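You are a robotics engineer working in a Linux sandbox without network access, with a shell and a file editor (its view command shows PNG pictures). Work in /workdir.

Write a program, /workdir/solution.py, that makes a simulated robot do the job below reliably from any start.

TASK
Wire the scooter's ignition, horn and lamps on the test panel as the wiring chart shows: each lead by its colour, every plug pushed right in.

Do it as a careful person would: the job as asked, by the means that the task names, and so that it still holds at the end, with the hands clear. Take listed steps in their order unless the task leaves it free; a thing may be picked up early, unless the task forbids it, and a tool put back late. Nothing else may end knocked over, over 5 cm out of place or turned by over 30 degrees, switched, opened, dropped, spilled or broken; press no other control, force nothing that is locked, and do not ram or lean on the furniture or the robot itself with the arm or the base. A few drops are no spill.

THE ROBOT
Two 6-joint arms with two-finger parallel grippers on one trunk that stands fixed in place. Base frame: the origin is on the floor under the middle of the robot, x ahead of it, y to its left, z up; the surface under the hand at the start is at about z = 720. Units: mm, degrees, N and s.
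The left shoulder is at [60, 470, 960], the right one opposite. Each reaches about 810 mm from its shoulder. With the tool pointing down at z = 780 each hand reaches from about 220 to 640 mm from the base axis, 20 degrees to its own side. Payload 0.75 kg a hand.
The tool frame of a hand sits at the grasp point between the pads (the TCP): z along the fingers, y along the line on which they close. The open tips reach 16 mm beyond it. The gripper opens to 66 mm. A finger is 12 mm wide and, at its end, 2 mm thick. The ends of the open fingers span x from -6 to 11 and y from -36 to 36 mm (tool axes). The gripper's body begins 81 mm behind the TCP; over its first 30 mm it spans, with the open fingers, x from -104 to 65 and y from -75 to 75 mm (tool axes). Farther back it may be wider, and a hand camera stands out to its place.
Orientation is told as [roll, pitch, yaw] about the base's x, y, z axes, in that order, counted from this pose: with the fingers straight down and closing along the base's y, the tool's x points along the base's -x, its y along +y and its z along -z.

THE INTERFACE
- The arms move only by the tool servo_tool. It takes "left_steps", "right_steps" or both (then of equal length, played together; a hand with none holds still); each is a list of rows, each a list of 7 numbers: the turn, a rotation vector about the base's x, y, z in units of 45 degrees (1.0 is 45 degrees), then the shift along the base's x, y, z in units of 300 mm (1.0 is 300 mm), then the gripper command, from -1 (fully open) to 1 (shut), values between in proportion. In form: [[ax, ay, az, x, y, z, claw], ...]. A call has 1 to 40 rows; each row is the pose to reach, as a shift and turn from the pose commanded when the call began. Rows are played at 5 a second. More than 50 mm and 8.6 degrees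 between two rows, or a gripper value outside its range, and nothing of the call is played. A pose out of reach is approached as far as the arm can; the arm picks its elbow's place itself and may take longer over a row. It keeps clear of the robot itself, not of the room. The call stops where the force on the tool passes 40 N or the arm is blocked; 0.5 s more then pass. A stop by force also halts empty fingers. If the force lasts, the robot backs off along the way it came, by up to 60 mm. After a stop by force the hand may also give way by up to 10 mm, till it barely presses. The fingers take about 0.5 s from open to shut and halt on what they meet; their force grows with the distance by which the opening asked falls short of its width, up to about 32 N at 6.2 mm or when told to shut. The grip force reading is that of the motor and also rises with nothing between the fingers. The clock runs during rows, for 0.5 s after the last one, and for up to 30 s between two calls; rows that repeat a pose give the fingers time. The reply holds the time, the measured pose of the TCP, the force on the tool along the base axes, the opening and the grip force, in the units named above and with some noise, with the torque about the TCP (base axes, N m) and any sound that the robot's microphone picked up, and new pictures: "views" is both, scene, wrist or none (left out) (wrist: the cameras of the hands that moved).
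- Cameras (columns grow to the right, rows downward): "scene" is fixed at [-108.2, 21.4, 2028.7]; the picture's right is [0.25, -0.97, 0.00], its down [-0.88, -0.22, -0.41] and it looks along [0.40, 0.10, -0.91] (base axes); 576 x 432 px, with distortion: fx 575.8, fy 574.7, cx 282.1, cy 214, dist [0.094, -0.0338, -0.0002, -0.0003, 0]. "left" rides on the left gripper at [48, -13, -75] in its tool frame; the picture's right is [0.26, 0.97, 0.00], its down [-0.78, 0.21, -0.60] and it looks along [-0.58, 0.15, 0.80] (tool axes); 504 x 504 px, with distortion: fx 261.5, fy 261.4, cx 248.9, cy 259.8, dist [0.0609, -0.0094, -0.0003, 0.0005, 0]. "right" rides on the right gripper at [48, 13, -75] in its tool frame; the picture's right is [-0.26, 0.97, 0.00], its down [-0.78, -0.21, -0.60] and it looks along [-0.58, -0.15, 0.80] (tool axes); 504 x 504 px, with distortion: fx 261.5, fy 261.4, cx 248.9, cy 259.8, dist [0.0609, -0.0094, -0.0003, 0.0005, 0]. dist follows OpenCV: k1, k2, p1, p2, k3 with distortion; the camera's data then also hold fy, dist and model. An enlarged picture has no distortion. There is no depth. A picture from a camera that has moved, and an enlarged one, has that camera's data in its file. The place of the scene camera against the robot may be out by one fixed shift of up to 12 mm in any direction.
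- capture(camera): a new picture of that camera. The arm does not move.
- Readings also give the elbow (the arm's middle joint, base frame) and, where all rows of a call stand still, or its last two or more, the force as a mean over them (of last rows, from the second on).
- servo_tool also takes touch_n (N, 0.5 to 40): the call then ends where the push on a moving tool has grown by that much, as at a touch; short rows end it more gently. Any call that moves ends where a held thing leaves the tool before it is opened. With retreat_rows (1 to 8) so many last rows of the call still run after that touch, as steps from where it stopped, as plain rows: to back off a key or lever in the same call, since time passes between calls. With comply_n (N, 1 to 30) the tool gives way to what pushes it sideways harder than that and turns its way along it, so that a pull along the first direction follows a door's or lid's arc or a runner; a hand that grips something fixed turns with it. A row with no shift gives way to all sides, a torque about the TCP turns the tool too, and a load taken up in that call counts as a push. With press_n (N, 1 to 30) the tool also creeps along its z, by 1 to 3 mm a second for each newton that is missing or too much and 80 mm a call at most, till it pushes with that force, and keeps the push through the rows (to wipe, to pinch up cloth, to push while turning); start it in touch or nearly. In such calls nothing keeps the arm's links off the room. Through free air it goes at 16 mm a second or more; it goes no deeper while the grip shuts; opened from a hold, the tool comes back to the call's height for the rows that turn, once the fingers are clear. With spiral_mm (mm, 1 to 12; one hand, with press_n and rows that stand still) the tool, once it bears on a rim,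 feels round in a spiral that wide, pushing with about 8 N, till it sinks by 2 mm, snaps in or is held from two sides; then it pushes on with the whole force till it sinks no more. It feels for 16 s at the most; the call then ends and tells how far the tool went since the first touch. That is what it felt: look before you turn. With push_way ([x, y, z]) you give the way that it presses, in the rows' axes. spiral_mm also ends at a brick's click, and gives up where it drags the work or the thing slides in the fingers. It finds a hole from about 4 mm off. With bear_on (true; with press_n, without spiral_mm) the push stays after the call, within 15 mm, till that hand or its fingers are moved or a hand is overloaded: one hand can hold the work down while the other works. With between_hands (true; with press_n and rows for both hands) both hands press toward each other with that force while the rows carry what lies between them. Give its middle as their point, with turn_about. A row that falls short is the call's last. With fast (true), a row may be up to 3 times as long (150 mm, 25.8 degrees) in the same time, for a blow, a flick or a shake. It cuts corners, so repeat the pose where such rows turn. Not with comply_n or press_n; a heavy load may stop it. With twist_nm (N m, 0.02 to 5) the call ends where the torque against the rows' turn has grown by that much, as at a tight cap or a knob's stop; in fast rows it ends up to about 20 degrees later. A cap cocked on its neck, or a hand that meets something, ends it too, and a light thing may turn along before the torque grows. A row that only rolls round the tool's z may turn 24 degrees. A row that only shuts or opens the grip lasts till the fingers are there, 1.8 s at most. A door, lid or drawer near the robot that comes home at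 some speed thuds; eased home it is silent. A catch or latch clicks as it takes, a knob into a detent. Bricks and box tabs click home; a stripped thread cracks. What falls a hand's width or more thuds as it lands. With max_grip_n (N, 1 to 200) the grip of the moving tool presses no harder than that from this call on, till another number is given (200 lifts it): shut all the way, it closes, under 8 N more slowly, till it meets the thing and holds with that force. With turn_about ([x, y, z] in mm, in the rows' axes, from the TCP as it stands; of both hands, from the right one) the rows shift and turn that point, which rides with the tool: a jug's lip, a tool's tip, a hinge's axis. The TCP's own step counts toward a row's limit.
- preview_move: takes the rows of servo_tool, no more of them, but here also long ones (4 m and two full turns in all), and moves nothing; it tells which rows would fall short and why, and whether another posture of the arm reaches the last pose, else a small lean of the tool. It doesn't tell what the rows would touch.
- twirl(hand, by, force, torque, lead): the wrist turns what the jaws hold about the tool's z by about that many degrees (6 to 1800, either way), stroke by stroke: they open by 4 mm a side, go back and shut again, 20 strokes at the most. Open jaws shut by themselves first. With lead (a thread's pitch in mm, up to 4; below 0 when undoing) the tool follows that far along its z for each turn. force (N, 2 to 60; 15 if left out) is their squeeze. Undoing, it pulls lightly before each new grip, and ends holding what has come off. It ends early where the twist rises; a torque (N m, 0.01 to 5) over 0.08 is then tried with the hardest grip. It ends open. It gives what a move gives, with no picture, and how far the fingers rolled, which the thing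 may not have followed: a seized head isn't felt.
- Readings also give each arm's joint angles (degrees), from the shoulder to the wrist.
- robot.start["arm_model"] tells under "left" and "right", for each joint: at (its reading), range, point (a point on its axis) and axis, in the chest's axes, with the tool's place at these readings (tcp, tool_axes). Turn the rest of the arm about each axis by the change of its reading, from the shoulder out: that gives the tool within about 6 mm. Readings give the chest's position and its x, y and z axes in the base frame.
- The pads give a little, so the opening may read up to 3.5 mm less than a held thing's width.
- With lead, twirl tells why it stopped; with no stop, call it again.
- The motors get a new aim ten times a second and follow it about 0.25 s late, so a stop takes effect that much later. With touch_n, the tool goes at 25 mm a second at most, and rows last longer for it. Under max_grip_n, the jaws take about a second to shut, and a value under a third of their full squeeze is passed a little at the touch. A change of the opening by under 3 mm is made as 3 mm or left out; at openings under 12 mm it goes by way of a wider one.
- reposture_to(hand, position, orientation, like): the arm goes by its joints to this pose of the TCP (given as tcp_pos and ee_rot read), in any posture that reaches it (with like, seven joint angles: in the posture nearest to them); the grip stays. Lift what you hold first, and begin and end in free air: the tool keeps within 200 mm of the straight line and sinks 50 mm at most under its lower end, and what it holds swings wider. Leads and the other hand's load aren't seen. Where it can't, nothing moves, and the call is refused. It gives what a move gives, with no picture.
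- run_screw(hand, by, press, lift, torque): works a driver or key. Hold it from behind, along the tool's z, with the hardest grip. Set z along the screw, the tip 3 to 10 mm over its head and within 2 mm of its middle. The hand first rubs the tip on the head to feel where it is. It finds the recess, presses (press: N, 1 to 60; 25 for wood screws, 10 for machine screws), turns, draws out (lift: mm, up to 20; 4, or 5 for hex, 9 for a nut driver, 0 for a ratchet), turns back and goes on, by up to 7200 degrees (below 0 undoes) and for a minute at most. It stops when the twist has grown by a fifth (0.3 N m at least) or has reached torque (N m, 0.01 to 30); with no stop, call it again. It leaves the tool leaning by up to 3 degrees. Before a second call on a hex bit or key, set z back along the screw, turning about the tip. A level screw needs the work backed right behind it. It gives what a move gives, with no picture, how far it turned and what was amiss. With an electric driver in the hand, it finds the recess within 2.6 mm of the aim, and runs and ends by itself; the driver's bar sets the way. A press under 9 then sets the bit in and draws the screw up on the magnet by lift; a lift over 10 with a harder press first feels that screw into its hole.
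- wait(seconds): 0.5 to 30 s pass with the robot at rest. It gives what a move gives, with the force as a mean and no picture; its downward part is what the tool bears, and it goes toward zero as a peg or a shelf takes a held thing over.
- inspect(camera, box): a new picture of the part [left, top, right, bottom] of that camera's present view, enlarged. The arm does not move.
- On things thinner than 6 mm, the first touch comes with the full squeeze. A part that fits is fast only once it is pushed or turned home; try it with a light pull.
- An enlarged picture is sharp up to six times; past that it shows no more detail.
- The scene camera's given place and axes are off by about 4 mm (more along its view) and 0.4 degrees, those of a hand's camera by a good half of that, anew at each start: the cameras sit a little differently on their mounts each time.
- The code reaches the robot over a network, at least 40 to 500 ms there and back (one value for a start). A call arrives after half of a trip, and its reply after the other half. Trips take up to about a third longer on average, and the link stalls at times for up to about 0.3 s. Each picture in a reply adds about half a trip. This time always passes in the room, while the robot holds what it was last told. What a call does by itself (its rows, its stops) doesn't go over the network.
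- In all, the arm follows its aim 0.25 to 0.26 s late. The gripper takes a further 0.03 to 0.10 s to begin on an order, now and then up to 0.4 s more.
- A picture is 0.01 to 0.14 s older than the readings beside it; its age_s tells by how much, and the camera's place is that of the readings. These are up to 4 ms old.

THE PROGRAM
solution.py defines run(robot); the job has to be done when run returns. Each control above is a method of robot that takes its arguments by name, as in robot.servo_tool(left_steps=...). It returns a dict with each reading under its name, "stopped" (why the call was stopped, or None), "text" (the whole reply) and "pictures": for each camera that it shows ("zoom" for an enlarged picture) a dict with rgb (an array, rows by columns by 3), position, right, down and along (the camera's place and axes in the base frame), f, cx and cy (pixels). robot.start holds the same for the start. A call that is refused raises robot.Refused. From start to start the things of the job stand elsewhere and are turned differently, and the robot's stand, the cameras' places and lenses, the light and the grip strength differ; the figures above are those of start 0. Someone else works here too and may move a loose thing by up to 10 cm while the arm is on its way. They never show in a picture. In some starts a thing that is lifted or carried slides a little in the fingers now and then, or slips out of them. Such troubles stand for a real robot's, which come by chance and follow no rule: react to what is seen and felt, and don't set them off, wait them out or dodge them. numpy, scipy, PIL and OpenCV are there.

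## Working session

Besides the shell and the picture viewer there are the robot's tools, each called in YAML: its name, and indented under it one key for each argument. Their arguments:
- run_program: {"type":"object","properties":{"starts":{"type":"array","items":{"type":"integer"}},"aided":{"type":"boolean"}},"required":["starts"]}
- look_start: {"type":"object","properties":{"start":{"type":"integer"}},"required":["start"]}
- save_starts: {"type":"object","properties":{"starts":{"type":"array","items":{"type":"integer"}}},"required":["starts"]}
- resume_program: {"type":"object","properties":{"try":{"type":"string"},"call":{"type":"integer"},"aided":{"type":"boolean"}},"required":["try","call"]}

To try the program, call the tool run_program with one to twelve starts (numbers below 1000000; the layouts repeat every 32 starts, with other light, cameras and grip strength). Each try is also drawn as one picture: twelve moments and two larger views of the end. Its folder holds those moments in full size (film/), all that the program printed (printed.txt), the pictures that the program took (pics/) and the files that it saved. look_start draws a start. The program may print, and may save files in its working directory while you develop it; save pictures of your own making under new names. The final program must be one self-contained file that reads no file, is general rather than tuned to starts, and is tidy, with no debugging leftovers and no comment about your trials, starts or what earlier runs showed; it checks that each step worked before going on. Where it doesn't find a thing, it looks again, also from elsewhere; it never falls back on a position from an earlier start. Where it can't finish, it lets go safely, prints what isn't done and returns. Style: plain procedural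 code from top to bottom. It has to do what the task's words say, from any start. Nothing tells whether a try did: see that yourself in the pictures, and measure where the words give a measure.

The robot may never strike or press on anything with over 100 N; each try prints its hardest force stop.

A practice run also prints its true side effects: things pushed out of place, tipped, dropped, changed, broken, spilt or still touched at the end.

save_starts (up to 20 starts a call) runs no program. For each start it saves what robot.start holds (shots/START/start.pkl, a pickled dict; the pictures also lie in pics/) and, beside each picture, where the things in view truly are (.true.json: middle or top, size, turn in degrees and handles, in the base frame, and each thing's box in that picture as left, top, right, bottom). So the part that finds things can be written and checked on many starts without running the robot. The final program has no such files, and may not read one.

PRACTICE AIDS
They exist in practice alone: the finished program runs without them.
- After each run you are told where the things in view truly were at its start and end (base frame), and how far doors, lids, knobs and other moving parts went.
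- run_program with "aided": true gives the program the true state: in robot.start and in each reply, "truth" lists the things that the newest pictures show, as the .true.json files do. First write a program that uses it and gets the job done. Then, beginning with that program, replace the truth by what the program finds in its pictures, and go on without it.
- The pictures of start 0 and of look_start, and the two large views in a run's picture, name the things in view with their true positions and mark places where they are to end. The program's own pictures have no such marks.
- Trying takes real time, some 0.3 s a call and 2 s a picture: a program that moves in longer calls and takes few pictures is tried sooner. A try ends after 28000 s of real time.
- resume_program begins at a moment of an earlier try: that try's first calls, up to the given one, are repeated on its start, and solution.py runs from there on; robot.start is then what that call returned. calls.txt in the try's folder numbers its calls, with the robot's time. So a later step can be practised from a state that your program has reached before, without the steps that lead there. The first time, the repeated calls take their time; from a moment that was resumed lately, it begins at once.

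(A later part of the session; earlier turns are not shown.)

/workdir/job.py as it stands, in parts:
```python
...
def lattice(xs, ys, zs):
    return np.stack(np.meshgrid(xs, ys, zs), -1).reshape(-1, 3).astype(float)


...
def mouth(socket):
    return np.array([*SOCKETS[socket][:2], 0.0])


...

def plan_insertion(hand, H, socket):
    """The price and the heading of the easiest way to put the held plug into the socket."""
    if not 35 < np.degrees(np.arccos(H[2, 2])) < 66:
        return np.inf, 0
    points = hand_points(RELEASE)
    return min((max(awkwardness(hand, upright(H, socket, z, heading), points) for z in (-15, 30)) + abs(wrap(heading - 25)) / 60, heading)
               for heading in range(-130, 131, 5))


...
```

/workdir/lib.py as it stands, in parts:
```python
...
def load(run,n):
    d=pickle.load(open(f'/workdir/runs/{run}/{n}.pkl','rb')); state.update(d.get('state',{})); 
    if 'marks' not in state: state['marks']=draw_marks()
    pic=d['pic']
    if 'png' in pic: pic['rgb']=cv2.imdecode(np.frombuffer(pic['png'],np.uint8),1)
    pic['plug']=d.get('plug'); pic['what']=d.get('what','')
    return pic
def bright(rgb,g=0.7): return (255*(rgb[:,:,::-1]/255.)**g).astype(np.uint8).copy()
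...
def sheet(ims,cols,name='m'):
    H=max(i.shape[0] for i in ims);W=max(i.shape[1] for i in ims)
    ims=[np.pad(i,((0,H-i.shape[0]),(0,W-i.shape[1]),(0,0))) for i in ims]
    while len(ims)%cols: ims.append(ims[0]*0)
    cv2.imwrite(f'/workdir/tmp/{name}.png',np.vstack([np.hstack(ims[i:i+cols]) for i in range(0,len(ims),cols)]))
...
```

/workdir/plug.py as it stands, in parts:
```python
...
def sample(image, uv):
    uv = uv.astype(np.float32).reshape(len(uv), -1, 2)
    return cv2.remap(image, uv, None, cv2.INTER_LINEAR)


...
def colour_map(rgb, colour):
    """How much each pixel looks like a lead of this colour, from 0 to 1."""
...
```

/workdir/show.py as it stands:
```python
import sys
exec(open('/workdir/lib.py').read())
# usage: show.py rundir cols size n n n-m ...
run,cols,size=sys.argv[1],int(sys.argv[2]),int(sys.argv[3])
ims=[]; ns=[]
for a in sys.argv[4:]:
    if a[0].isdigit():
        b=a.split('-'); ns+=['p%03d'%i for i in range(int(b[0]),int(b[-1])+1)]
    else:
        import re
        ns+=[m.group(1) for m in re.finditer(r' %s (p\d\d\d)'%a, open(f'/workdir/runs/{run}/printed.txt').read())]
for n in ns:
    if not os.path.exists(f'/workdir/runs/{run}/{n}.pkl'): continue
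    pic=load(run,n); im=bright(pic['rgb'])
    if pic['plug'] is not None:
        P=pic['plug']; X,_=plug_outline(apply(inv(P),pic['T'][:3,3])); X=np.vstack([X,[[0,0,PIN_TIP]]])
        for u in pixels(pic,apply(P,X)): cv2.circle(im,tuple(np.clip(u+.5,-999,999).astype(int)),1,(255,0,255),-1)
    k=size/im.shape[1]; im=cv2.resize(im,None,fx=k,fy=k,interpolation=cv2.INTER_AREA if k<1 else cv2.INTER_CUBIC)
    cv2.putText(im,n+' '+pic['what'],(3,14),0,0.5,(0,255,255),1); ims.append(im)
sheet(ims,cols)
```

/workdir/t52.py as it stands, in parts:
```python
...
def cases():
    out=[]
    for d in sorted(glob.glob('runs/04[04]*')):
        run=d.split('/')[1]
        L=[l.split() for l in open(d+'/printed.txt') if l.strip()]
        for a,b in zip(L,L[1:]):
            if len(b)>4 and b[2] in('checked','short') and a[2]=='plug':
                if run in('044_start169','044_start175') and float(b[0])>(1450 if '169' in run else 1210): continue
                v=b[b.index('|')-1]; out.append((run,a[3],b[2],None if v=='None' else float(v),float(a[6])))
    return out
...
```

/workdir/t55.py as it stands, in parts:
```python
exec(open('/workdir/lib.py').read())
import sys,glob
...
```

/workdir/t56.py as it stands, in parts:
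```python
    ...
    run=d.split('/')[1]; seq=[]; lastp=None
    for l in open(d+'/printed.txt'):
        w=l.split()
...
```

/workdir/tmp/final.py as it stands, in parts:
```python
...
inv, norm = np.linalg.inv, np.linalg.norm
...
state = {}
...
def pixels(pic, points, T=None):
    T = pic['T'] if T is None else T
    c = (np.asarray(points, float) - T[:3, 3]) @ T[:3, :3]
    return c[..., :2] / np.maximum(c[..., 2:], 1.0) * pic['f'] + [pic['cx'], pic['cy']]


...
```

View /workdir/tmp/m.png

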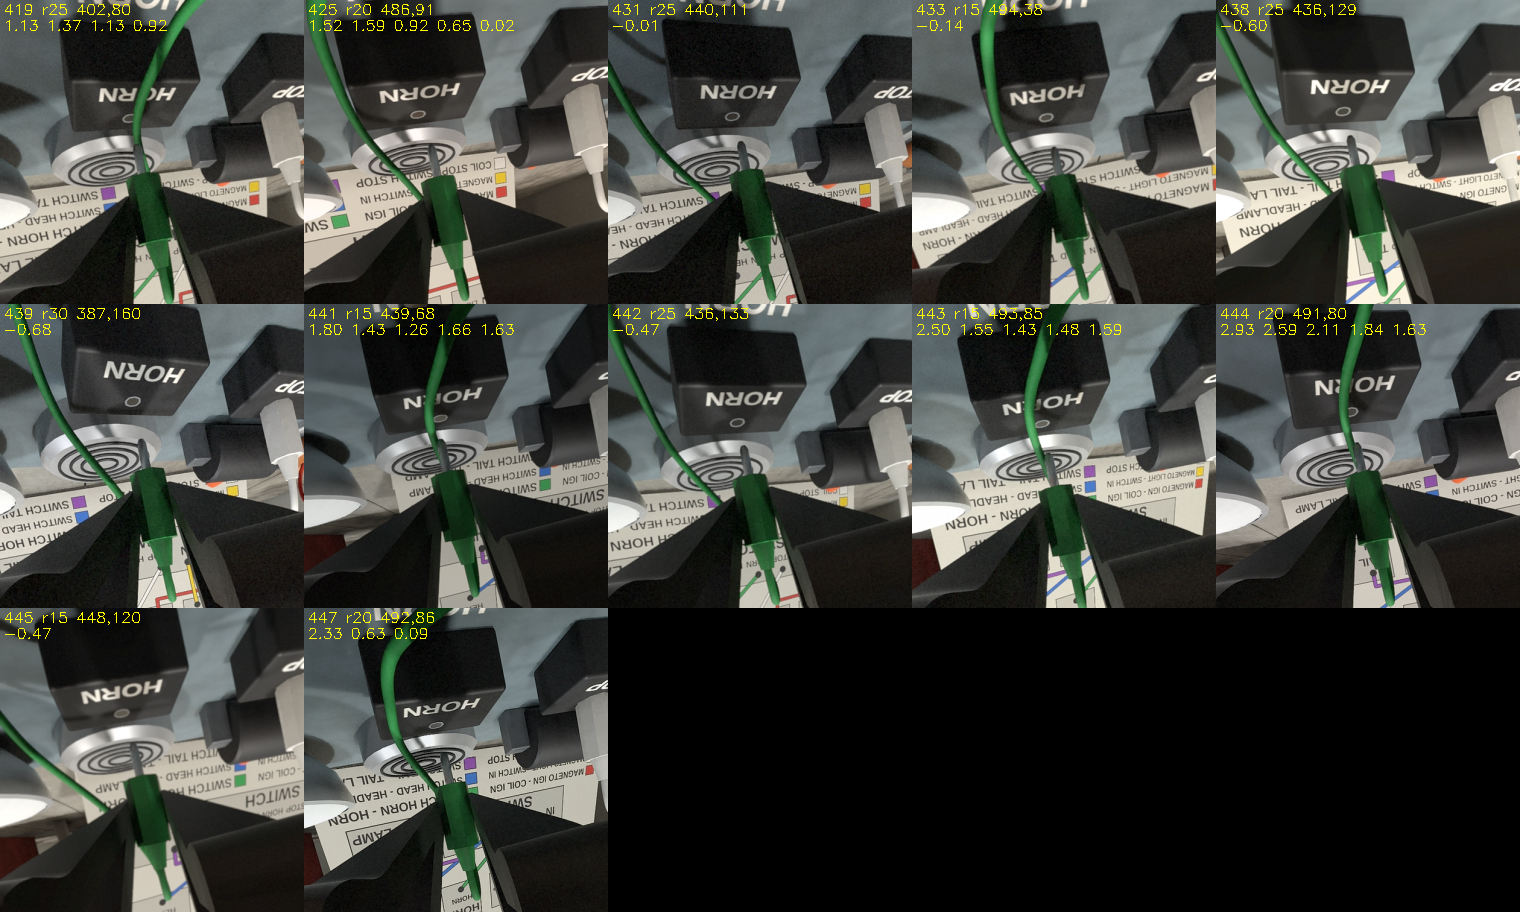

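```bash
cd /workdir && cat > t54.py <<'E'
exec(open('/workdir/lib.py').read())
import sys,glob
name=sys.argv[1]; ims=[]
for d in sorted(glob.glob(sys.argv[2] if len(sys.argv)>2 else 'runs/04[04]*')):
    run=d.split('/')[1]; last=None; shorts=[]; seen=None
    for l in open(d+'/printed.txt'):
        w=l.split()
        if l.startswith('RESULT'):
            if name in l: break
            last=None; shorts=[]; seen=None
        elif len(w)>3 and w[2]=='over': last=w[3]; hand=w[1]
        elif len(w)>3 and w[2]=='insertion': head=w[4]
        elif len(w)>3 and w[2]=='short': shorts.append(w[3])
    if last is None: continue
    pic=load(run,last); S=220; im=cv2.resize(bright(pic['rgb']),(S,S),interpolation=cv2.INTER_AREA)
    cv2.putText(im,f"{run[9:]} {hand}{head} {state['x'][3]:.0f},{state['x'][4]:.0f}",(3,14),0,0.45,(0,255,255),1); cv2.putText(im,' '.join(shorts),(3,30),0,0.45,(0,255,255),1); ims.append((state['x'][4],im))
sheet([i for _,i in sorted(ims,key=lambda a:a[0])],7)
E
python3 t54.py "HEADLAMP HEAD" 'runs/04[045]*'; cp tmp/m.png tmp/m1.png; python3 t54.py "COIL STOP" 'runs/04[45]*'
```

```text
(no output)
```

View /workdir/tmp/m1.png

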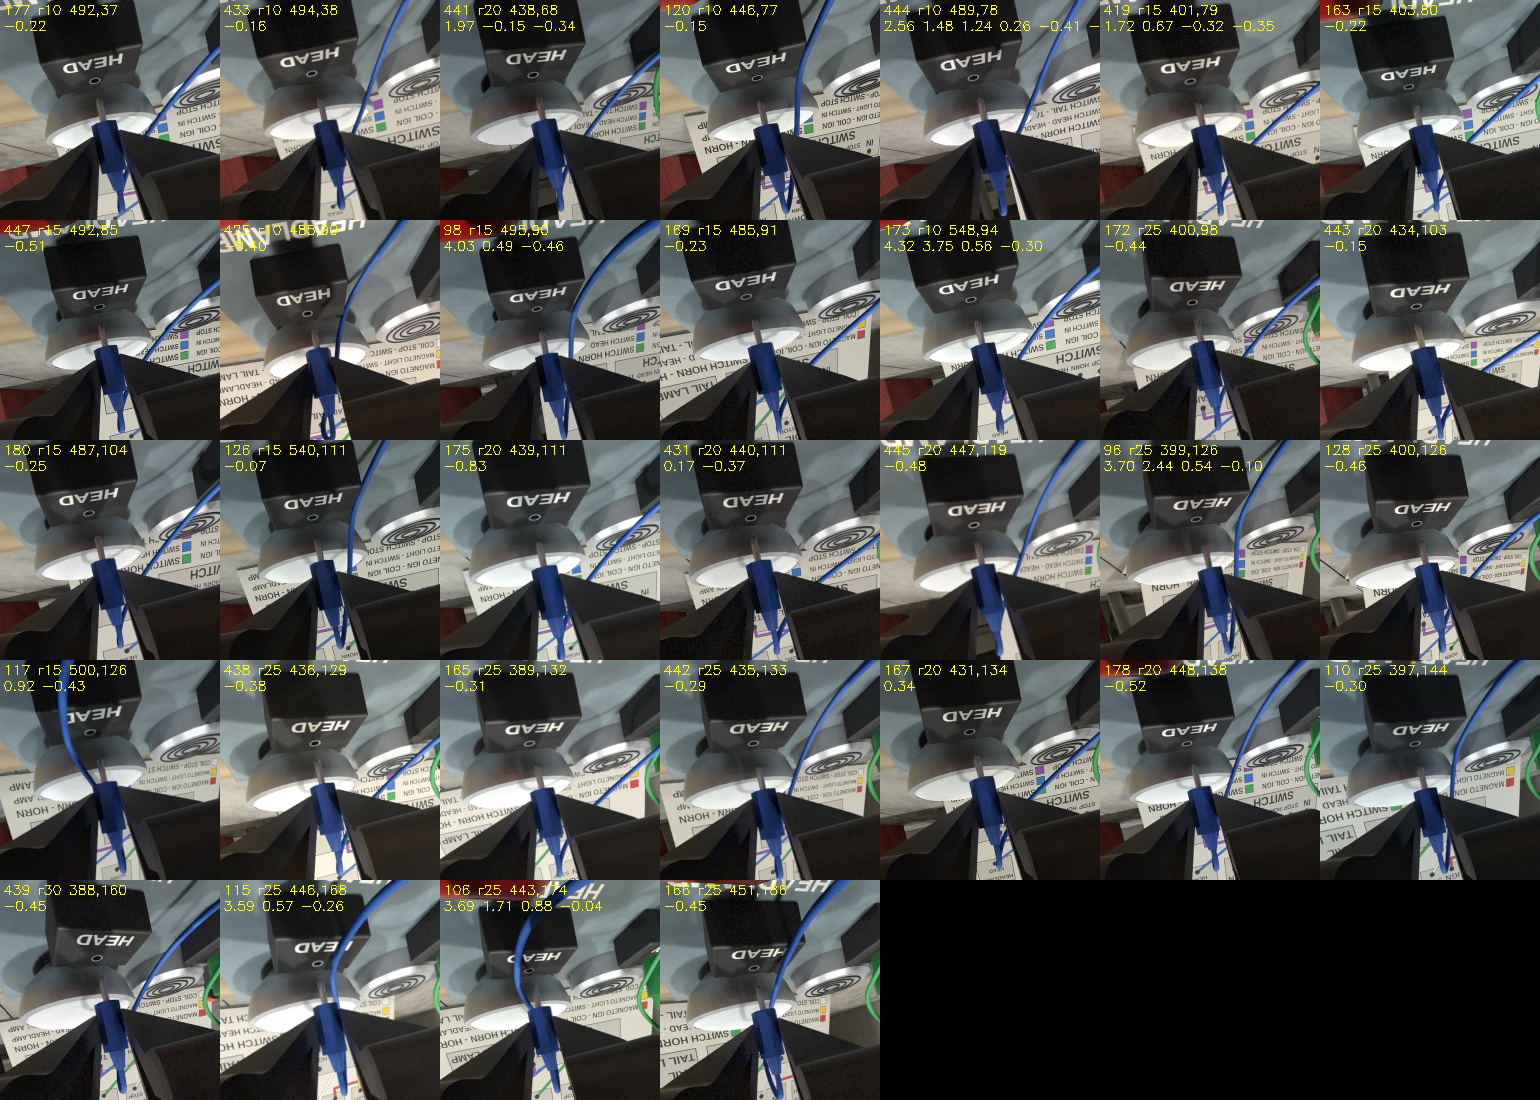

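View /workdir/tmp/m.png

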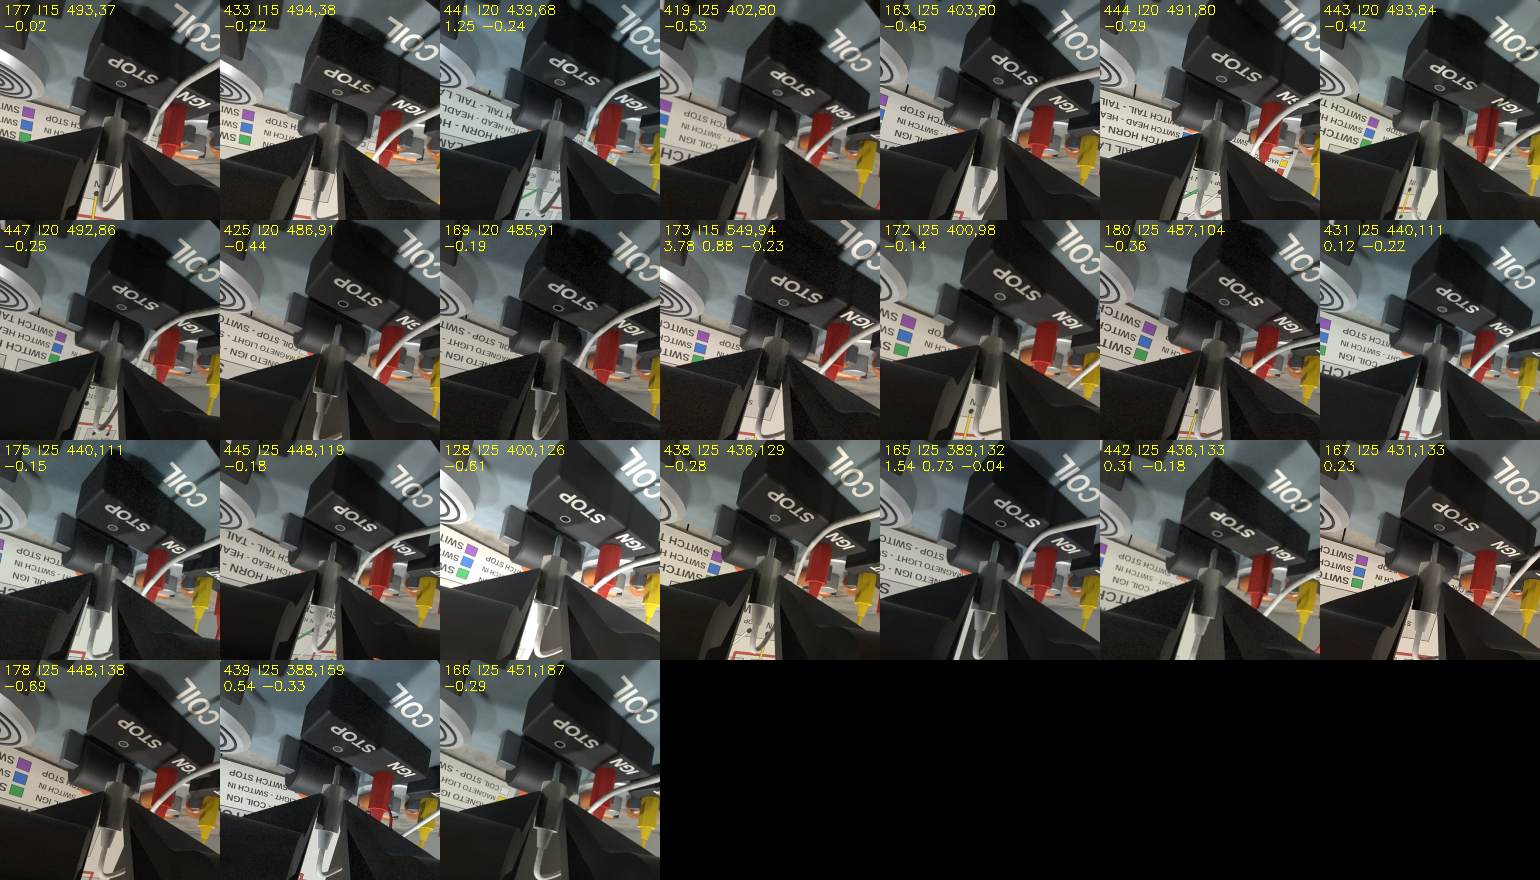

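```bash
cd /workdir && awk '$1>1190 && $1<1345' runs/045_start443/printed.txt | cut -c1-260 ; echo; awk '$1>1886 && $1<2060' runs/045_start443/printed.txt | grep -v " plug " | cut -c1-260
```

```text
1191.3 l panel p174 35 [0.1 0.0 1.7 492.9 84.4 767.9] | -111 56 141 q -47 25 85 1 71 -2 g 65.5
1191.3 l START OVER  2.11 | -111 56 141 q -47 25 85 1 71 -2 g 65.5
1191.3 l grasp  2.11 (32, 50, -108, 0) [1.0 -50.0 12.5] -180.00 | -111 56 141 q -47 25 85 1 71 -2 g 65.5
1197.3 l plug p175 green 0.57 0.76 [1.2 -49.7 14.5] [-0.00 -0.01 -1.00] | -11 -45 58 q -58 45 82 70 40 -100 g 31.6
1201.4 l plug p176 green 0.51 0.78 [0.4 -49.4 14.1] [0.00 -0.01 -1.00] | -8 -47 51 q -47 39 94 121 3 -123 g 31.6
1215.8 l STOP  [-11.2 2.9 3.9] stopped in row 4 (left hand): the arm was blocked (hand on something outside); the commanded pose is | 43 45 1 q -24 71 34 -38 85 82 g 24.6
1215.8 l down  [-12.8 8.2 -36.2 71.9 -46.6 -50.0] | 43 45 1 q -24 71 34 -38 85 82 g 24.6
1218.3 l LOST  | 43 45 1 q -24 71 34 -38 85 82 g 24.6
1220.1 l STOP  [-7.6 5.0 4.4] stopped in row 4 (left hand): the force on the tool passed its limit at 40 N (the readings are from  | 40 50 1 q -24 71 34 -36 86 77 g 25.4
1220.1 l SHORT  [-172.4 361.3 259.5] | 40 50 1 q -24 71 34 -36 86 77 g 25.4
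1221.8 l STOP  [-4.3 -2.9 -8.7] stopped in row 5 (left hand): the force on the tool passed its limit at 40 N (the readings are from  | 41 53 7 q -24 71 32 -35 88 69 g 28.9
1221.8 l SHORT  [-172.4 361.3 259.5] | 41 53 7 q -24 71 32 -35 88 69 g 28.9
1224.5 l SHORT  [-172.4 361.3 259.5] | 37 53 151 q -24 67 12 -38 108 58 g 31.6
1232.2 r plug p177 standing 0.00 0.40 [4.9 -49.4 22.5] [-0.16 -0.05 -0.98] | -18 -59 38 q 56 50 74 -64 32 94 g 25.7
1232.2 r short  None | -18 -59 38 q 56 50 74 -64 32 94 g 25.7
1244.0 r withdraw  32.00 | -9 -55 67 q 56 48 73 -63 33 93 g 26.1
1251.5 r overlook p178 [1.0 -50.0 0.0] 0 | -54 -110 162 q 47 29 79 6 46 0 g 65.9
1251.5 r plug p179 green 0.87 0.65 [-39.2 -55.7 14.8] [-0.03 -0.03 -1.00] | -54 -110 162 q 47 29 79 6 46 0 g 65.9
1251.5 r plug p180 green 0.79 0.54 [-39.8 -56.2 15.9] [0.04 0.02 1.00] | -55 -111 161 q 47 29 79 6 46 0 g 65.9
1251.5 r plug p181 green 0.00 0.34 [2.8 -54.1 18.7] [-0.24 0.00 -0.97] | -55 -111 161 q 47 29 79 6 46 0 g 65.9
1263.9 r overlook p182 [1.0 -50.0 0.0] 0 | -12 -130 162 q 37 36 66 28 60 -48 g 65.9
1263.9 r plug p183 green 0.86 0.40 [-181.2 70.1 -28.6] [-0.85 0.53 -0.00] | -13 -131 162 q 37 36 66 28 60 -48 g 65.9
1263.9 r plug p184 green 0.84 0.79 [-39.1 -55.6 14.9] [-0.01 0.01 -1.00] | -13 -131 162 q 37 36 66 28 60 -48 g 65.9
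1263.9 r plug p185 green 0.84 0.82 [-39.1 -55.5 14.9] [-0.01 0.01 -1.00] | -13 -131 161 q 37 36 66 28 60 -48 g 65.9
1263.9 r plug p186 green 0.78 0.79 [-39.0 -55.5 14.7] [0.01 -0.01 1.00] | -13 -131 160 q 37 37 66 28 60 -48 g 65.9
1263.9 r plug p187 green 0.43 0.33 [-116.6 53.7 -48.0] [-0.76 0.31 0.57] | -13 -131 160 q 37 37 66 28 60 -48 g 65.9
1263.9 r plug p188 green 0.00 0.26 [4.1 -37.7 -13.6] [0.32 -0.74 -0.59] | -13 -131 159 q 37 37 66 28 60 -48 g 65.9
1285.1 r overlook p189 [1.0 -50.0 0.0] 0 | -75 -75 164 q 58 35 67 -21 59 51 g 65.9
1285.1 r plug p190 green 0.98 0.68 [-39.4 -55.1 15.4] [-0.01 0.01 -1.00] | -75 -75 163 q 58 35 67 -21 59 51 g 65.9
1285.1 r plug p191 green 0.98 0.67 [-39.3 -55.0 15.2] [-0.01 0.01 -1.00] | -75 -75 163 q 58 36 67 -21 59 51 g 65.9
1285.1 r plug p192 green 0.41 0.33 [-0.7 -50.5 24.1] [0.00 -0.04 -1.00] | -75 -75 162 q 58 36 67 -21 59 51 g 65.9
1285.1 l options  ((1.97, left)) | 36 52 163 q -24 65 15 -38 107 59 g 31.6
1298.5 l grasp  1.97 (32, 50, 48, 0) [-39.2 -55.7 14.8] -144.44 | 36 51 164 q -24 65 14 -38 107 58 g 31.6
1306.0 l plug p193 green 0.56 0.72 [-38.8 -55.4 14.3] [-0.02 0.01 -1.00] | -55 -49 63 q -61 39 90 69 37 -101 g 31.6
1310.2 l plug p194 green 0.47 0.79 [-39.1 -54.6 14.3] [-0.02 0.02 -1.00] | -46 -49 48 q -49 36 100 170 3 -170 g 31.6
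1315.5 l STOP  [-0.1 -1.8 -0.2] stopped in row 12 (left hand): the arm was blocked (hand on something outside); the commanded pose i | -23 -54 54 q -53 39 93 89 15 -78 g 31.6
1318.1 l STOP  [1.7 -2.1 -0.5] stopped in row 10 (left hand): the force on the tool passed its limit at 50 N (the readings are from | -29 -46 52 q -51 39 86 23 23 -4 g 31.6
1318.1 l down  [-34.6 21.7 -15.1 -20.1 8.7 -19.1] | -29 -46 52 q -51 39 86 23 23 -4 g 31.6
1322.1 l LOST  | -38 -41 68 q -35 43 83 -64 47 101 g 31.6
1329.1 l panel p195 24 [0.1 0.0 -3.1 450.8 89.1 767.9] | -73 39 150 q -48 24 83 2 72 -2 g 65.5
1332.6 l overlook p196 [-39.2 -55.7 14.8] 26 | -64 -25 187 q -51 24 78 0 64 4 g 65.5
1332.6 l plug p197 green 0.79 0.79 [1.2 -49.2 15.4] [-0.00 0.03 1.00] | -63 -25 187 q -51 24 78 0 64 4 g 65.5
1332.6 l plug p198 green 0.72 0.86 [0.3 -48.7 17.3] [0.01 -0.03 -1.00] | -63 -26 187 q -51 24 78 0 64 4 g 65.5
1339.2 l overlook p199 [-39.2 -55.7 14.8] 36 | -75 -63 188 q -61 35 60 17 80 -68 g 65.5
1339.2 l plug p200 green 0.94 0.64 [-148.3 60.1 -28.4] [-0.87 0.49 -0.09] | -75 -63 188 q -61 35 60 17 80 -68 g 65.5

1886.7 l panel p267 36 [0.1 0.0 -3.1 450.6 89.1 768.0] | -115 52 144 q -50 19 94 0 69 3 g 65.5
1886.7 l START OVER  2.05 | -115 52 144 q -50 19 94 0 69 3 g 65.5
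1886.7 l grasp  2.05 (32, 50, -108, 0) [1.0 -50.0 12.5] -180.00 | -115 52 144 q -50 19 94 0 69 3 g 65.5
1903.2 l STOP  [-1.2 1.7 1.2] stopped in row 4 (left hand): the force on the tool passed its limit at 50 N (the readings are from  | -6 -32 43 q -60 68 31 36 95 -61 g 37.8
1903.2 l down  [91.8 -36.2 125.6 -25.0 -16.2 0.5] | -6 -32 43 q -60 68 31 36 95 -61 g 37.8
1905.8 l LOST  | -11 -26 50 q -60 70 27 37 101 -68 g 32.8
1919.2 r short  None | -18 -60 39 q 61 47 81 -70 34 103 g 25.4
1930.8 r withdraw  32.00 | -10 -57 60 q 61 45 80 -69 35 103 g 26.1
1938.5 r overlook p271 [1.0 -50.0 0.0] 0 | -21 -78 175 q 51 45 43 3 80 8 g 65.9
1947.4 r overlook p274 [1.0 -50.0 0.0] 0 | 32 -126 162 q 35 49 44 34 84 -72 g 65.9
1947.4 l options  ((2.02, left), (10.99, left)) | -163 347 256 q -8 -20 118 2 83 -7 g 32.4
1960.9 l grasp  2.02 (32, 50, 72, 0) [-17.7 -35.2 14.4] -98.55 | -163 347 256 q -8 -20 117 2 83 -7 g 32.4
1974.3 l down  [-0.02 0.00 -0.08 0.45 0.30 0.10] | -25 -32 25 q -56 37 106 117 21 -137 g 32.4
1977.7 l held p280 0.77 2.57 True [1.6 0.0 17.6] 44.47 | -29 -31 29 q -56 36 106 107 19 -126 g 12.9
1977.7 l wave  ([-29.3 -31.0 280.0], 110.00) | -29 -31 29 q -56 36 106 107 19 -126 g 12.9
1980.7 l STOP  [1.1 -1.1 1.0] stopped in row 4 (left hand): the held thing left the tool; the commanded pose is now the measured o | -31 -25 44 q -60 35 105 96 30 -125 g 0.0
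1980.7 l SHORT  [-38.7 -31.7 294.9] | -31 -25 44 q -60 35 105 96 30 -125 g 0.0
1980.7 l wave  ([-170.5 16.6 280.0], 110.00) | -31 -25 44 q -60 35 105 96 30 -125 g 0.0
1980.7 l wave  ([-165.0 1.5 209.0], 90.00) | -31 -25 44 q -60 35 105 96 30 -125 g 0.0
1980.7 l wave  ([-140.4 -66.1 180.0], 90.00) | -31 -25 44 q -60 35 105 96 30 -125 g 0.0
1980.7 l wave  ([-117.4 -129.1 125.0], 110.00) | -31 -25 44 q -60 35 105 96 30 -125 g 0.0
1988.3 l panel p281 38 [0.1 0.0 -4.2 433.7 103.1 768.0] | -100 43 129 q -50 19 96 1 67 4 g 65.9
1992.3 l overlook p282 [-31.0 -24.5 -20.0] 24 | -25 -32 153 q -50 38 59 1 83 4 g 65.9
2001.2 l overlook p285 [-31.0 -24.5 -20.0] 35 | -20 -25 164 q -50 37 59 3 84 -56 g 65.9
2011.8 l overlook p288 [-31.0 -24.5 -20.0] 27 | -34 -34 161 q -50 38 58 0 86 63 g 65.9
2011.8 l options  ((10.26, left)) | -34 -34 160 q -50 38 58 0 86 63 g 65.9
2011.8 l grasp  10.26 (32, 90, 0, 0) [-147.7 -43.9 -28.5] -133.15 | -34 -34 160 q -50 38 58 0 86 63 g 65.9
2031.4 l down  [0.1 0.0 0.1 1.1 -0.1 0.5] | -149 -44 -19 q -62 39 93 2 47 -105 g 32.0
2034.8 l held p294 0.74 0.76 True [0.5 0.1 11.3] 90.47 | -148 -43 10 q -62 36 93 2 51 -104 g 12.5
2034.8 l rest  4.25 ([-150.0 0.0 -28.5], 92.94) | -148 -43 10 q -62 36 93 2 51 -104 g 12.5
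2041.4 l held p295 0.75 0.28 True [0.5 0.1 11.3] 90.53 | -149 -3 6 q -58 33 101 -1 48 35 g 12.5
2057.2 l panel p296 36 [0.1 0.0 -4.2 433.9 103.1 768.0] | -112 48 148 q -51 14 99 3 66 2 g 65.5
2059.8 l overlook p297 [-150.8 -0.2 -29.3] 40 | -144 -10 150 q -59 19 92 1 69 4 g 65.5
```

```bash
cd /workdir && for r in 419 441; do awk '/RESULT green HORN HORN/,/RESULT blue HEADLAMP/' runs/045_start$r/printed.txt | grep -E "held|pushed|short|rest|RESULT" | cut -c1-170 | head -24; echo; done; cat > t58.py <<'E'
import glob,numpy as np
S=[]
for d in sorted(glob.glob('runs/04[0145]*')):
    L=[l.split() for l in open(d+'/printed.txt') if len(l.split())>3]
    for i,(a,b) in enumerate(zip(L,L[1:])):
        if a[2]=='over' and b[2]=='held':
            S.append(float(b[4]))
            if float(b[4])<0.6: print(d[5:],' '.join(b[:12]),'->',[ ' '.join(c[2:4]) for c in L[i+2:i+9] if c[2] in('short','insertion')])
print(len(S),np.percentile(S,[1,2,5,10,50]))
E
python3 t58.py
```

```text
RESULT green HORN HORN True 0.92
 758.4 l held p114 0.71 1.75 True [1.5 0.2 14.4] 48.67 | -128 28 16 q -63 42 84 8 76 -23 g 12.7
 774.4 l held p115 0.79 2.78 True [0.4 0.4 15.7] 79.00 | -71 28 58 q -71 48 74 44 91 -133 g 12.7
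 777.6 l held p117 0.77 0.08 True [0.4 0.3 15.7] 79.77 | -76 25 41 q -75 67 58 61 113 -135 g 12.7
 777.6 l rest  11.51 ([-150.0 40.0 -28.5], 134.20) | -76 25 41 q -75 67 58 61 113 -135 g 12.7
 787.4 l held p118 0.79 0.30 True [0.5 0.4 15.5] 79.45 | -149 37 11 q -62 35 98 2 61 -13 g 12.7
 819.2 l held p124 0.77 5.19 True [1.2 0.3 14.1] 50.66 | -145 38 12 q -56 45 82 -7 83 -18 g 12.9
 832.9 l held p125 0.79 0.39 True [0.8 0.4 15.2] 52.33 | -71 30 59 q -71 49 74 45 93 -130 g 12.9
 834.9 l held p127 0.70 0.19 True [0.8 0.4 15.1] 51.82 | -74 27 45 q -72 53 71 45 95 -132 g 12.9
 856.4 l pushed  B 3 [-0.6 0.7 -6.0] 5  4 [-0.4 0.7 -8.0] 7  9 [-0.7 1.4 -9.4] 13  13 [-0.6 1.8 -10.7] 14  17 [-0.8 2.2 -13.4] 13 * 17 [-1.3 2.4 -14.7] 12 * | -73 26 21 q
 860.9 l short  -0.57 | -80 17 39 q -73 56 67 46 97 -133 g 25.9
RESULT green SWITCH HORN True -0.57
 878.5 r short  1.72 | -17 -60 38 q 66 43 90 -80 33 110 g 26.0
 904.5 r pushed  B 12 [0.6 -0.3 29.0] 10  17 [0.1 -0.4 29.0] 14  22 [-0.3 -0.7 29.2] 18  25 [-0.1 -0.8 29.0] 26  27 [-0.1 -0.8 28.8] 26  28 [-0.1 -0.7 28.6] 27  28 [0.2 -
 908.8 r short  0.67 | -9 -59 68 q 66 39 92 -84 33 115 g 26.5
 935.1 r pushed  B 12 [0.6 0.7 27.8] 14  17 [0.2 0.3 27.3] 18  22 [0.1 0.0 27.1] 22  25 [0.1 -0.1 27.0] 26  27 [0.2 -0.1 26.9] 27  28 [0.4 0.0 26.7] 29  28 [0.7 0.4 26.3]
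 939.5 r short  -0.32 | -13 -53 61 q 67 41 91 -85 34 112 g 25.7
 971.9 r held p138 0.75 3.06 True [2.3 0.2 14.0] 56.58 | 23 -259 10 q 27 33 107 54 38 75 g 12.7
 995.8 r held p139 0.68 0.43 False [2.3 0.2 14.0] 56.58 | -10 -144 53 q 65 35 107 -96 43 134 g 12.7
 998.2 r held p141 0.63 0.52 False [2.3 0.2 14.0] 56.58 | -9 -141 47 q 65 36 107 -98 43 136 g 12.7
1020.2 r pushed  B 3 [-1.1 1.8 -6.5] 5  4 [-0.5 1.4 -9.5] 11  9 [-0.1 1.6 -11.3] 12  13 [-0.6 1.5 -14.1] 17 * 17 [-0.7 1.2 -14.1] 18 * | -10 -142 22 q 65 40 107 -101 43 1
1024.6 r short  -0.35 | -22 -148 35 q 66 37 109 -99 43 137 g 25.7
RESULT blue HEADLAMP HEAD True -0.35

RESULT green HORN HORN True 1.63
 695.9 l held p120 0.67 1.36 True [-1.4 0.1 11.3] 56.60 | -130 31 15 q -57 42 81 3 72 -18 g 12.3
 695.9 l rest  11.92 ([-150.0 80.0 -28.5], 124.27) | -130 31 15 q -57 42 81 3 72 -18 g 12.3
 699.0 l held p121 0.80 0.24 True [-1.4 0.2 11.7] 56.90 | -138 73 8 q -54 48 76 0 88 -2 g 12.3
 725.8 l held p127 0.86 0.73 True [1.3 0.1 14.1] 56.50 | -143 73 14 q -58 44 82 6 82 -16 g 12.3
 737.2 l held p128 0.75 0.42 True [1.1 0.2 14.6] 57.71 | -74 31 55 q -70 49 77 52 85 -130 g 12.3
 739.0 l held p130 0.77 0.14 True [1.1 0.1 14.5] 57.23 | -76 29 45 q -70 52 75 52 86 -132 g 12.3
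 761.2 l pushed  B 3 [0.5 0.6 -4.8] 7  4 [0.4 0.5 -7.9] 7  9 [0.3 0.7 -9.8] 13  13 [0.2 0.8 -10.2] 16  17 [0.0 0.9 -13.2] 14  20 [-0.1 1.0 -14.6] 16 * 17 [0.1 1.0 -14.7] 
 764.9 l short  -0.05 | -86 21 34 q -72 54 73 52 88 -132 g 26.3
RESULT green SWITCH HORN True -0.05
 779.9 r short  1.97 | -18 -58 38 q 64 45 87 -79 33 102 g 25.5
 793.3 r pushed  B 12 [0.7 -0.9 27.4] 10  17 [-0.3 -0.4 25.8] 15 * 25 [-0.4 -0.8 25.9] 26 * | -4 -53 43 q 63 46 84 -80 33 104 g 7.0
 797.0 r short  -0.15 | -12 -54 64 q 63 42 87 -79 34 103 g 26.0
 823.4 r held p140 0.82 2.65 True [2.6 0.2 13.3] 56.48 | 24 -261 11 q 23 37 100 47 42 73 g 12.6
 849.3 r held p141 0.72 0.40 True [2.5 0.0 13.5] 56.25 | -10 -147 51 q 59 35 109 -111 34 132 g 12.6
 850.9 r held p143 0.69 0.13 True [2.5 0.0 13.5] 56.85 | -7 -143 47 q 58 36 109 -116 34 138 g 12.6
 877.5 r pushed  B 3 [1.1 -0.3 -4.9] 6  4 [0.8 -0.2 -8.4] 10  9 [0.5 -0.3 -9.8] 14  13 [-0.4 -0.3 -11.1] 16  17 [-1.2 -0.2 -12.4] 18  20 [-1.5 -0.1 -13.4] 20  22 [-3.5 0.
 881.1 r short  -0.34 | -19 -149 33 q 59 37 110 -113 35 137 g 25.8
RESULT blue HEADLAMP HEAD True -0.34

044_start166 451.6 l held p089 0.59 0.79 True [-0.1 0.2 12.1] 53.50 | -> ['short 4.01']
045_start443 880.4 l held p127 0.36 7.78 False [2.7 -0.1 13.6] 50.13 | -> ['short None']
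045_start443 994.7 l held p145 0.32 6.22 False [4.4 0.0 14.7] 56.72 | -> ['short None']
045_start443 1111.0 l held p163 0.31 7.39 False [2.2 -0.0 15.3] 57.60 | -> ['short None']
045_start443 1548.6 l held p220 0.29 17.26 False [1.6 0.1 10.9] 60.54 | -> ['short None']
045_start443 1672.1 l held p238 0.35 15.64 False [0.3 0.1 12.2] 61.25 | -> ['short None']
045_start443 1803.4 l held p256 0.38 9.42 False [1.4 0.1 12.6] 61.23 | -> ['short None']
045_start444 738.7 l held p121 0.46 21.54 False [1.4 0.0 12.6] 56.61 | -> ['short None']
045_start444 818.1 l held p132 0.33 9.08 False [3.7 -0.1 14.4] 55.78 | -> ['short None']
476 [0.3575 0.61   0.66   0.68   0.76  ]
```

```bash
cd /workdir && python3 show.py 045_start444 4 330 119 120 121 122 130 131 132 148 && cp tmp/m.png tmp/m1.png && python3 show.py 045_start443 4 330 126 127 145 163 220 238 256 123 && python3 -c "
import cv2,numpy as np
a=cv2.imread('tmp/m1.png');b=cv2.imread('tmp/m.png');cv2.imwrite('tmp/m.png',np.vstack([a,b]))"
```

```text
(no output)
```

View /workdir/tmp/m.png

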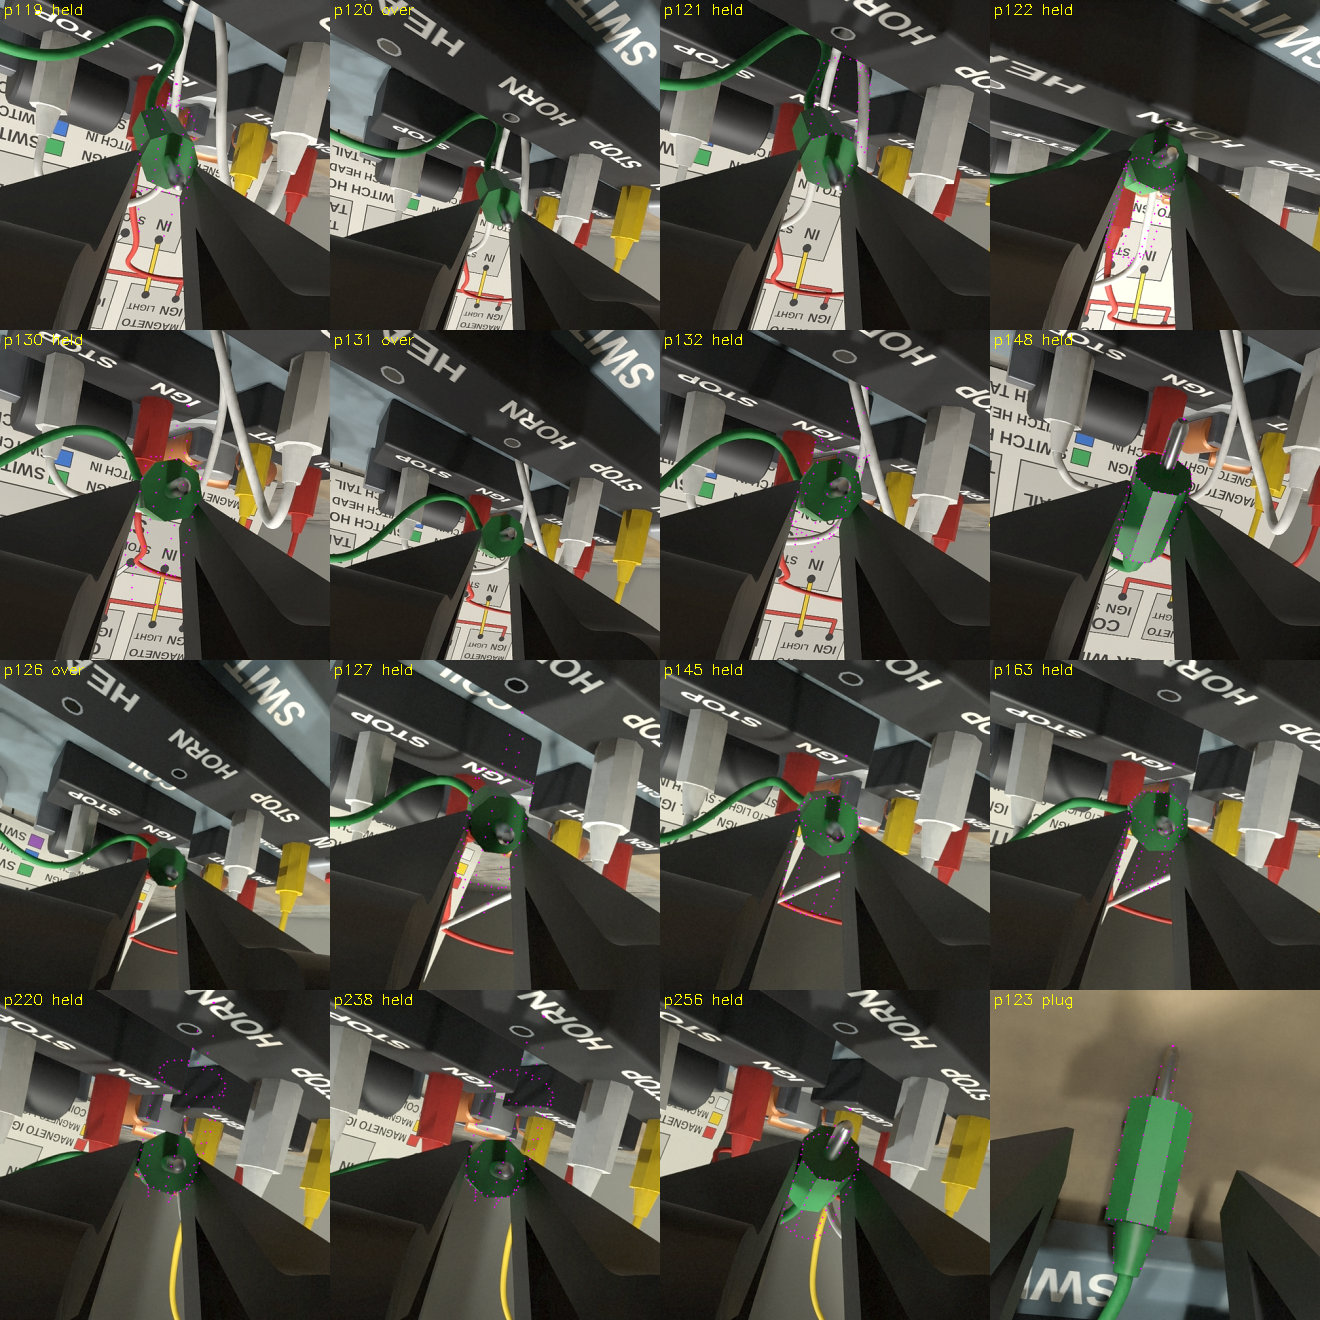

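```bash
cd /workdir && cat > t59.py <<'E'
exec(open('/workdir/lib.py').read())
import glob,collections
V=collections.defaultdict(list); J=[]
for d in sorted(glob.glob('runs/04[0145]*')):
    run=d.split('/')[1]; L=[l.split() for l in open(d+'/printed.txt') if len(l.split())>3]; pend=[]
    for i,w in enumerate(L):
        if w[2]=='over': pend.append(w[3])
        elif w[0]=='RESULT':
            s=' '.join(x for x in w[2:] if x.isupper())
            for n in pend:
                pic=load(run,n)
                if norm(pixels(pic,mouth(s))-250)>250: continue
                v=[sample(colour_map(pic['rgb'],w[1]),pixels(pic,mouth(s)+lattice(np.arange(-5,6),np.arange(-r,r+1),0))).mean() for r in (5,7)]
                V[s].append((round(float(v[0]),2),round(float(v[1]),2),run[9:],n))
            pend=[]
        elif w[2]=='down' and L[i-1][2]=='plug' and L[i-2][2]=='plug':
            a,b=(pickle.load(open(f'{d}/{L[i-k][3]}.pkl','rb'))['plug'] for k in (1,2))
            J.append((norm(a[:3,3]-b[:3,3]),np.degrees(np.arccos(min(1,a[:3,2]@b[:3,2]))),a[2,2]))
for s,v in V.items(): print(s,len(v),[x for x in sorted(v,reverse=True)[:12] if x[1]>0.005])
J=np.array(J); print(len(J),np.percentile(J,[0,1,50,90,99,100],axis=0).T)
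E
python3 t59.py
```

```text
MAGNETO IGN 39 [(0.39, 0.37, '439', 'p042')]
COIL IGN 38 []
MAGNETO LIGHT 41 []
SWITCH IN 42 []
COIL STOP 38 [(0.24, 0.18, '128', 'p374'), (0.06, 0.04, '433', 'p080'), (0.05, 0.04, '439', 'p097'), (0.04, 0.03, '443', 'p084'), (0.04, 0.03, '177', 'p080'), (0.04, 0.03, '173', 'p079'), (0.04, 0.03, '172', 'p083'), (0.04, 0.03, '136', 'p137'), (0.04, 0.03, '126', 'p065'), (0.04, 0.03, '115', 'p066'), (0.03, 0.02, '445', 'p079'), (0.03, 0.02, '163', 'p081')]
SWITCH STOP 38 [(0.06, 0.04, '129', 'p111'), (0.05, 0.04, '110', 'p102'), (0.04, 0.03, '144', 'p128'), (0.03, 0.03, '433', 'p090'), (0.03, 0.02, '445', 'p089'), (0.03, 0.02, '444', 'p094'), (0.03, 0.02, '443', 'p094'), (0.03, 0.02, '172', 'p093'), (0.03, 0.02, '126', 'p075'), (0.03, 0.02, '120', 'p074'), (0.02, 0.02, '115', 'p076'), (0.02, 0.01, '169', 'p092')]
HORN HORN 38 [(0.34, 0.25, '419', 'p102'), (0.32, 0.25, '443', 'p105'), (0.32, 0.24, '441', 'p103'), (0.31, 0.22, '444', 'p105'), (0.29, 0.23, '441', 'p107'), (0.27, 0.2, '169', 'p104'), (0.26, 0.19, '177', 'p101')]
SWITCH HORN 47 []
HEADLAMP HEAD 40 [(0.06, 0.18, '106', 'p117')]
SWITCH HEAD 38 []
SWITCH TAIL 38 []
TAIL LAMP TAIL 39 []
516 [[ 0.03  0.1   0.45  0.96  1.78  2.67]
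 [ 0.01  0.03  0.35  1.07  3.01  6.47]
 [-1.   -0.72 -0.02 -0.01  0.    1.  ]]
```

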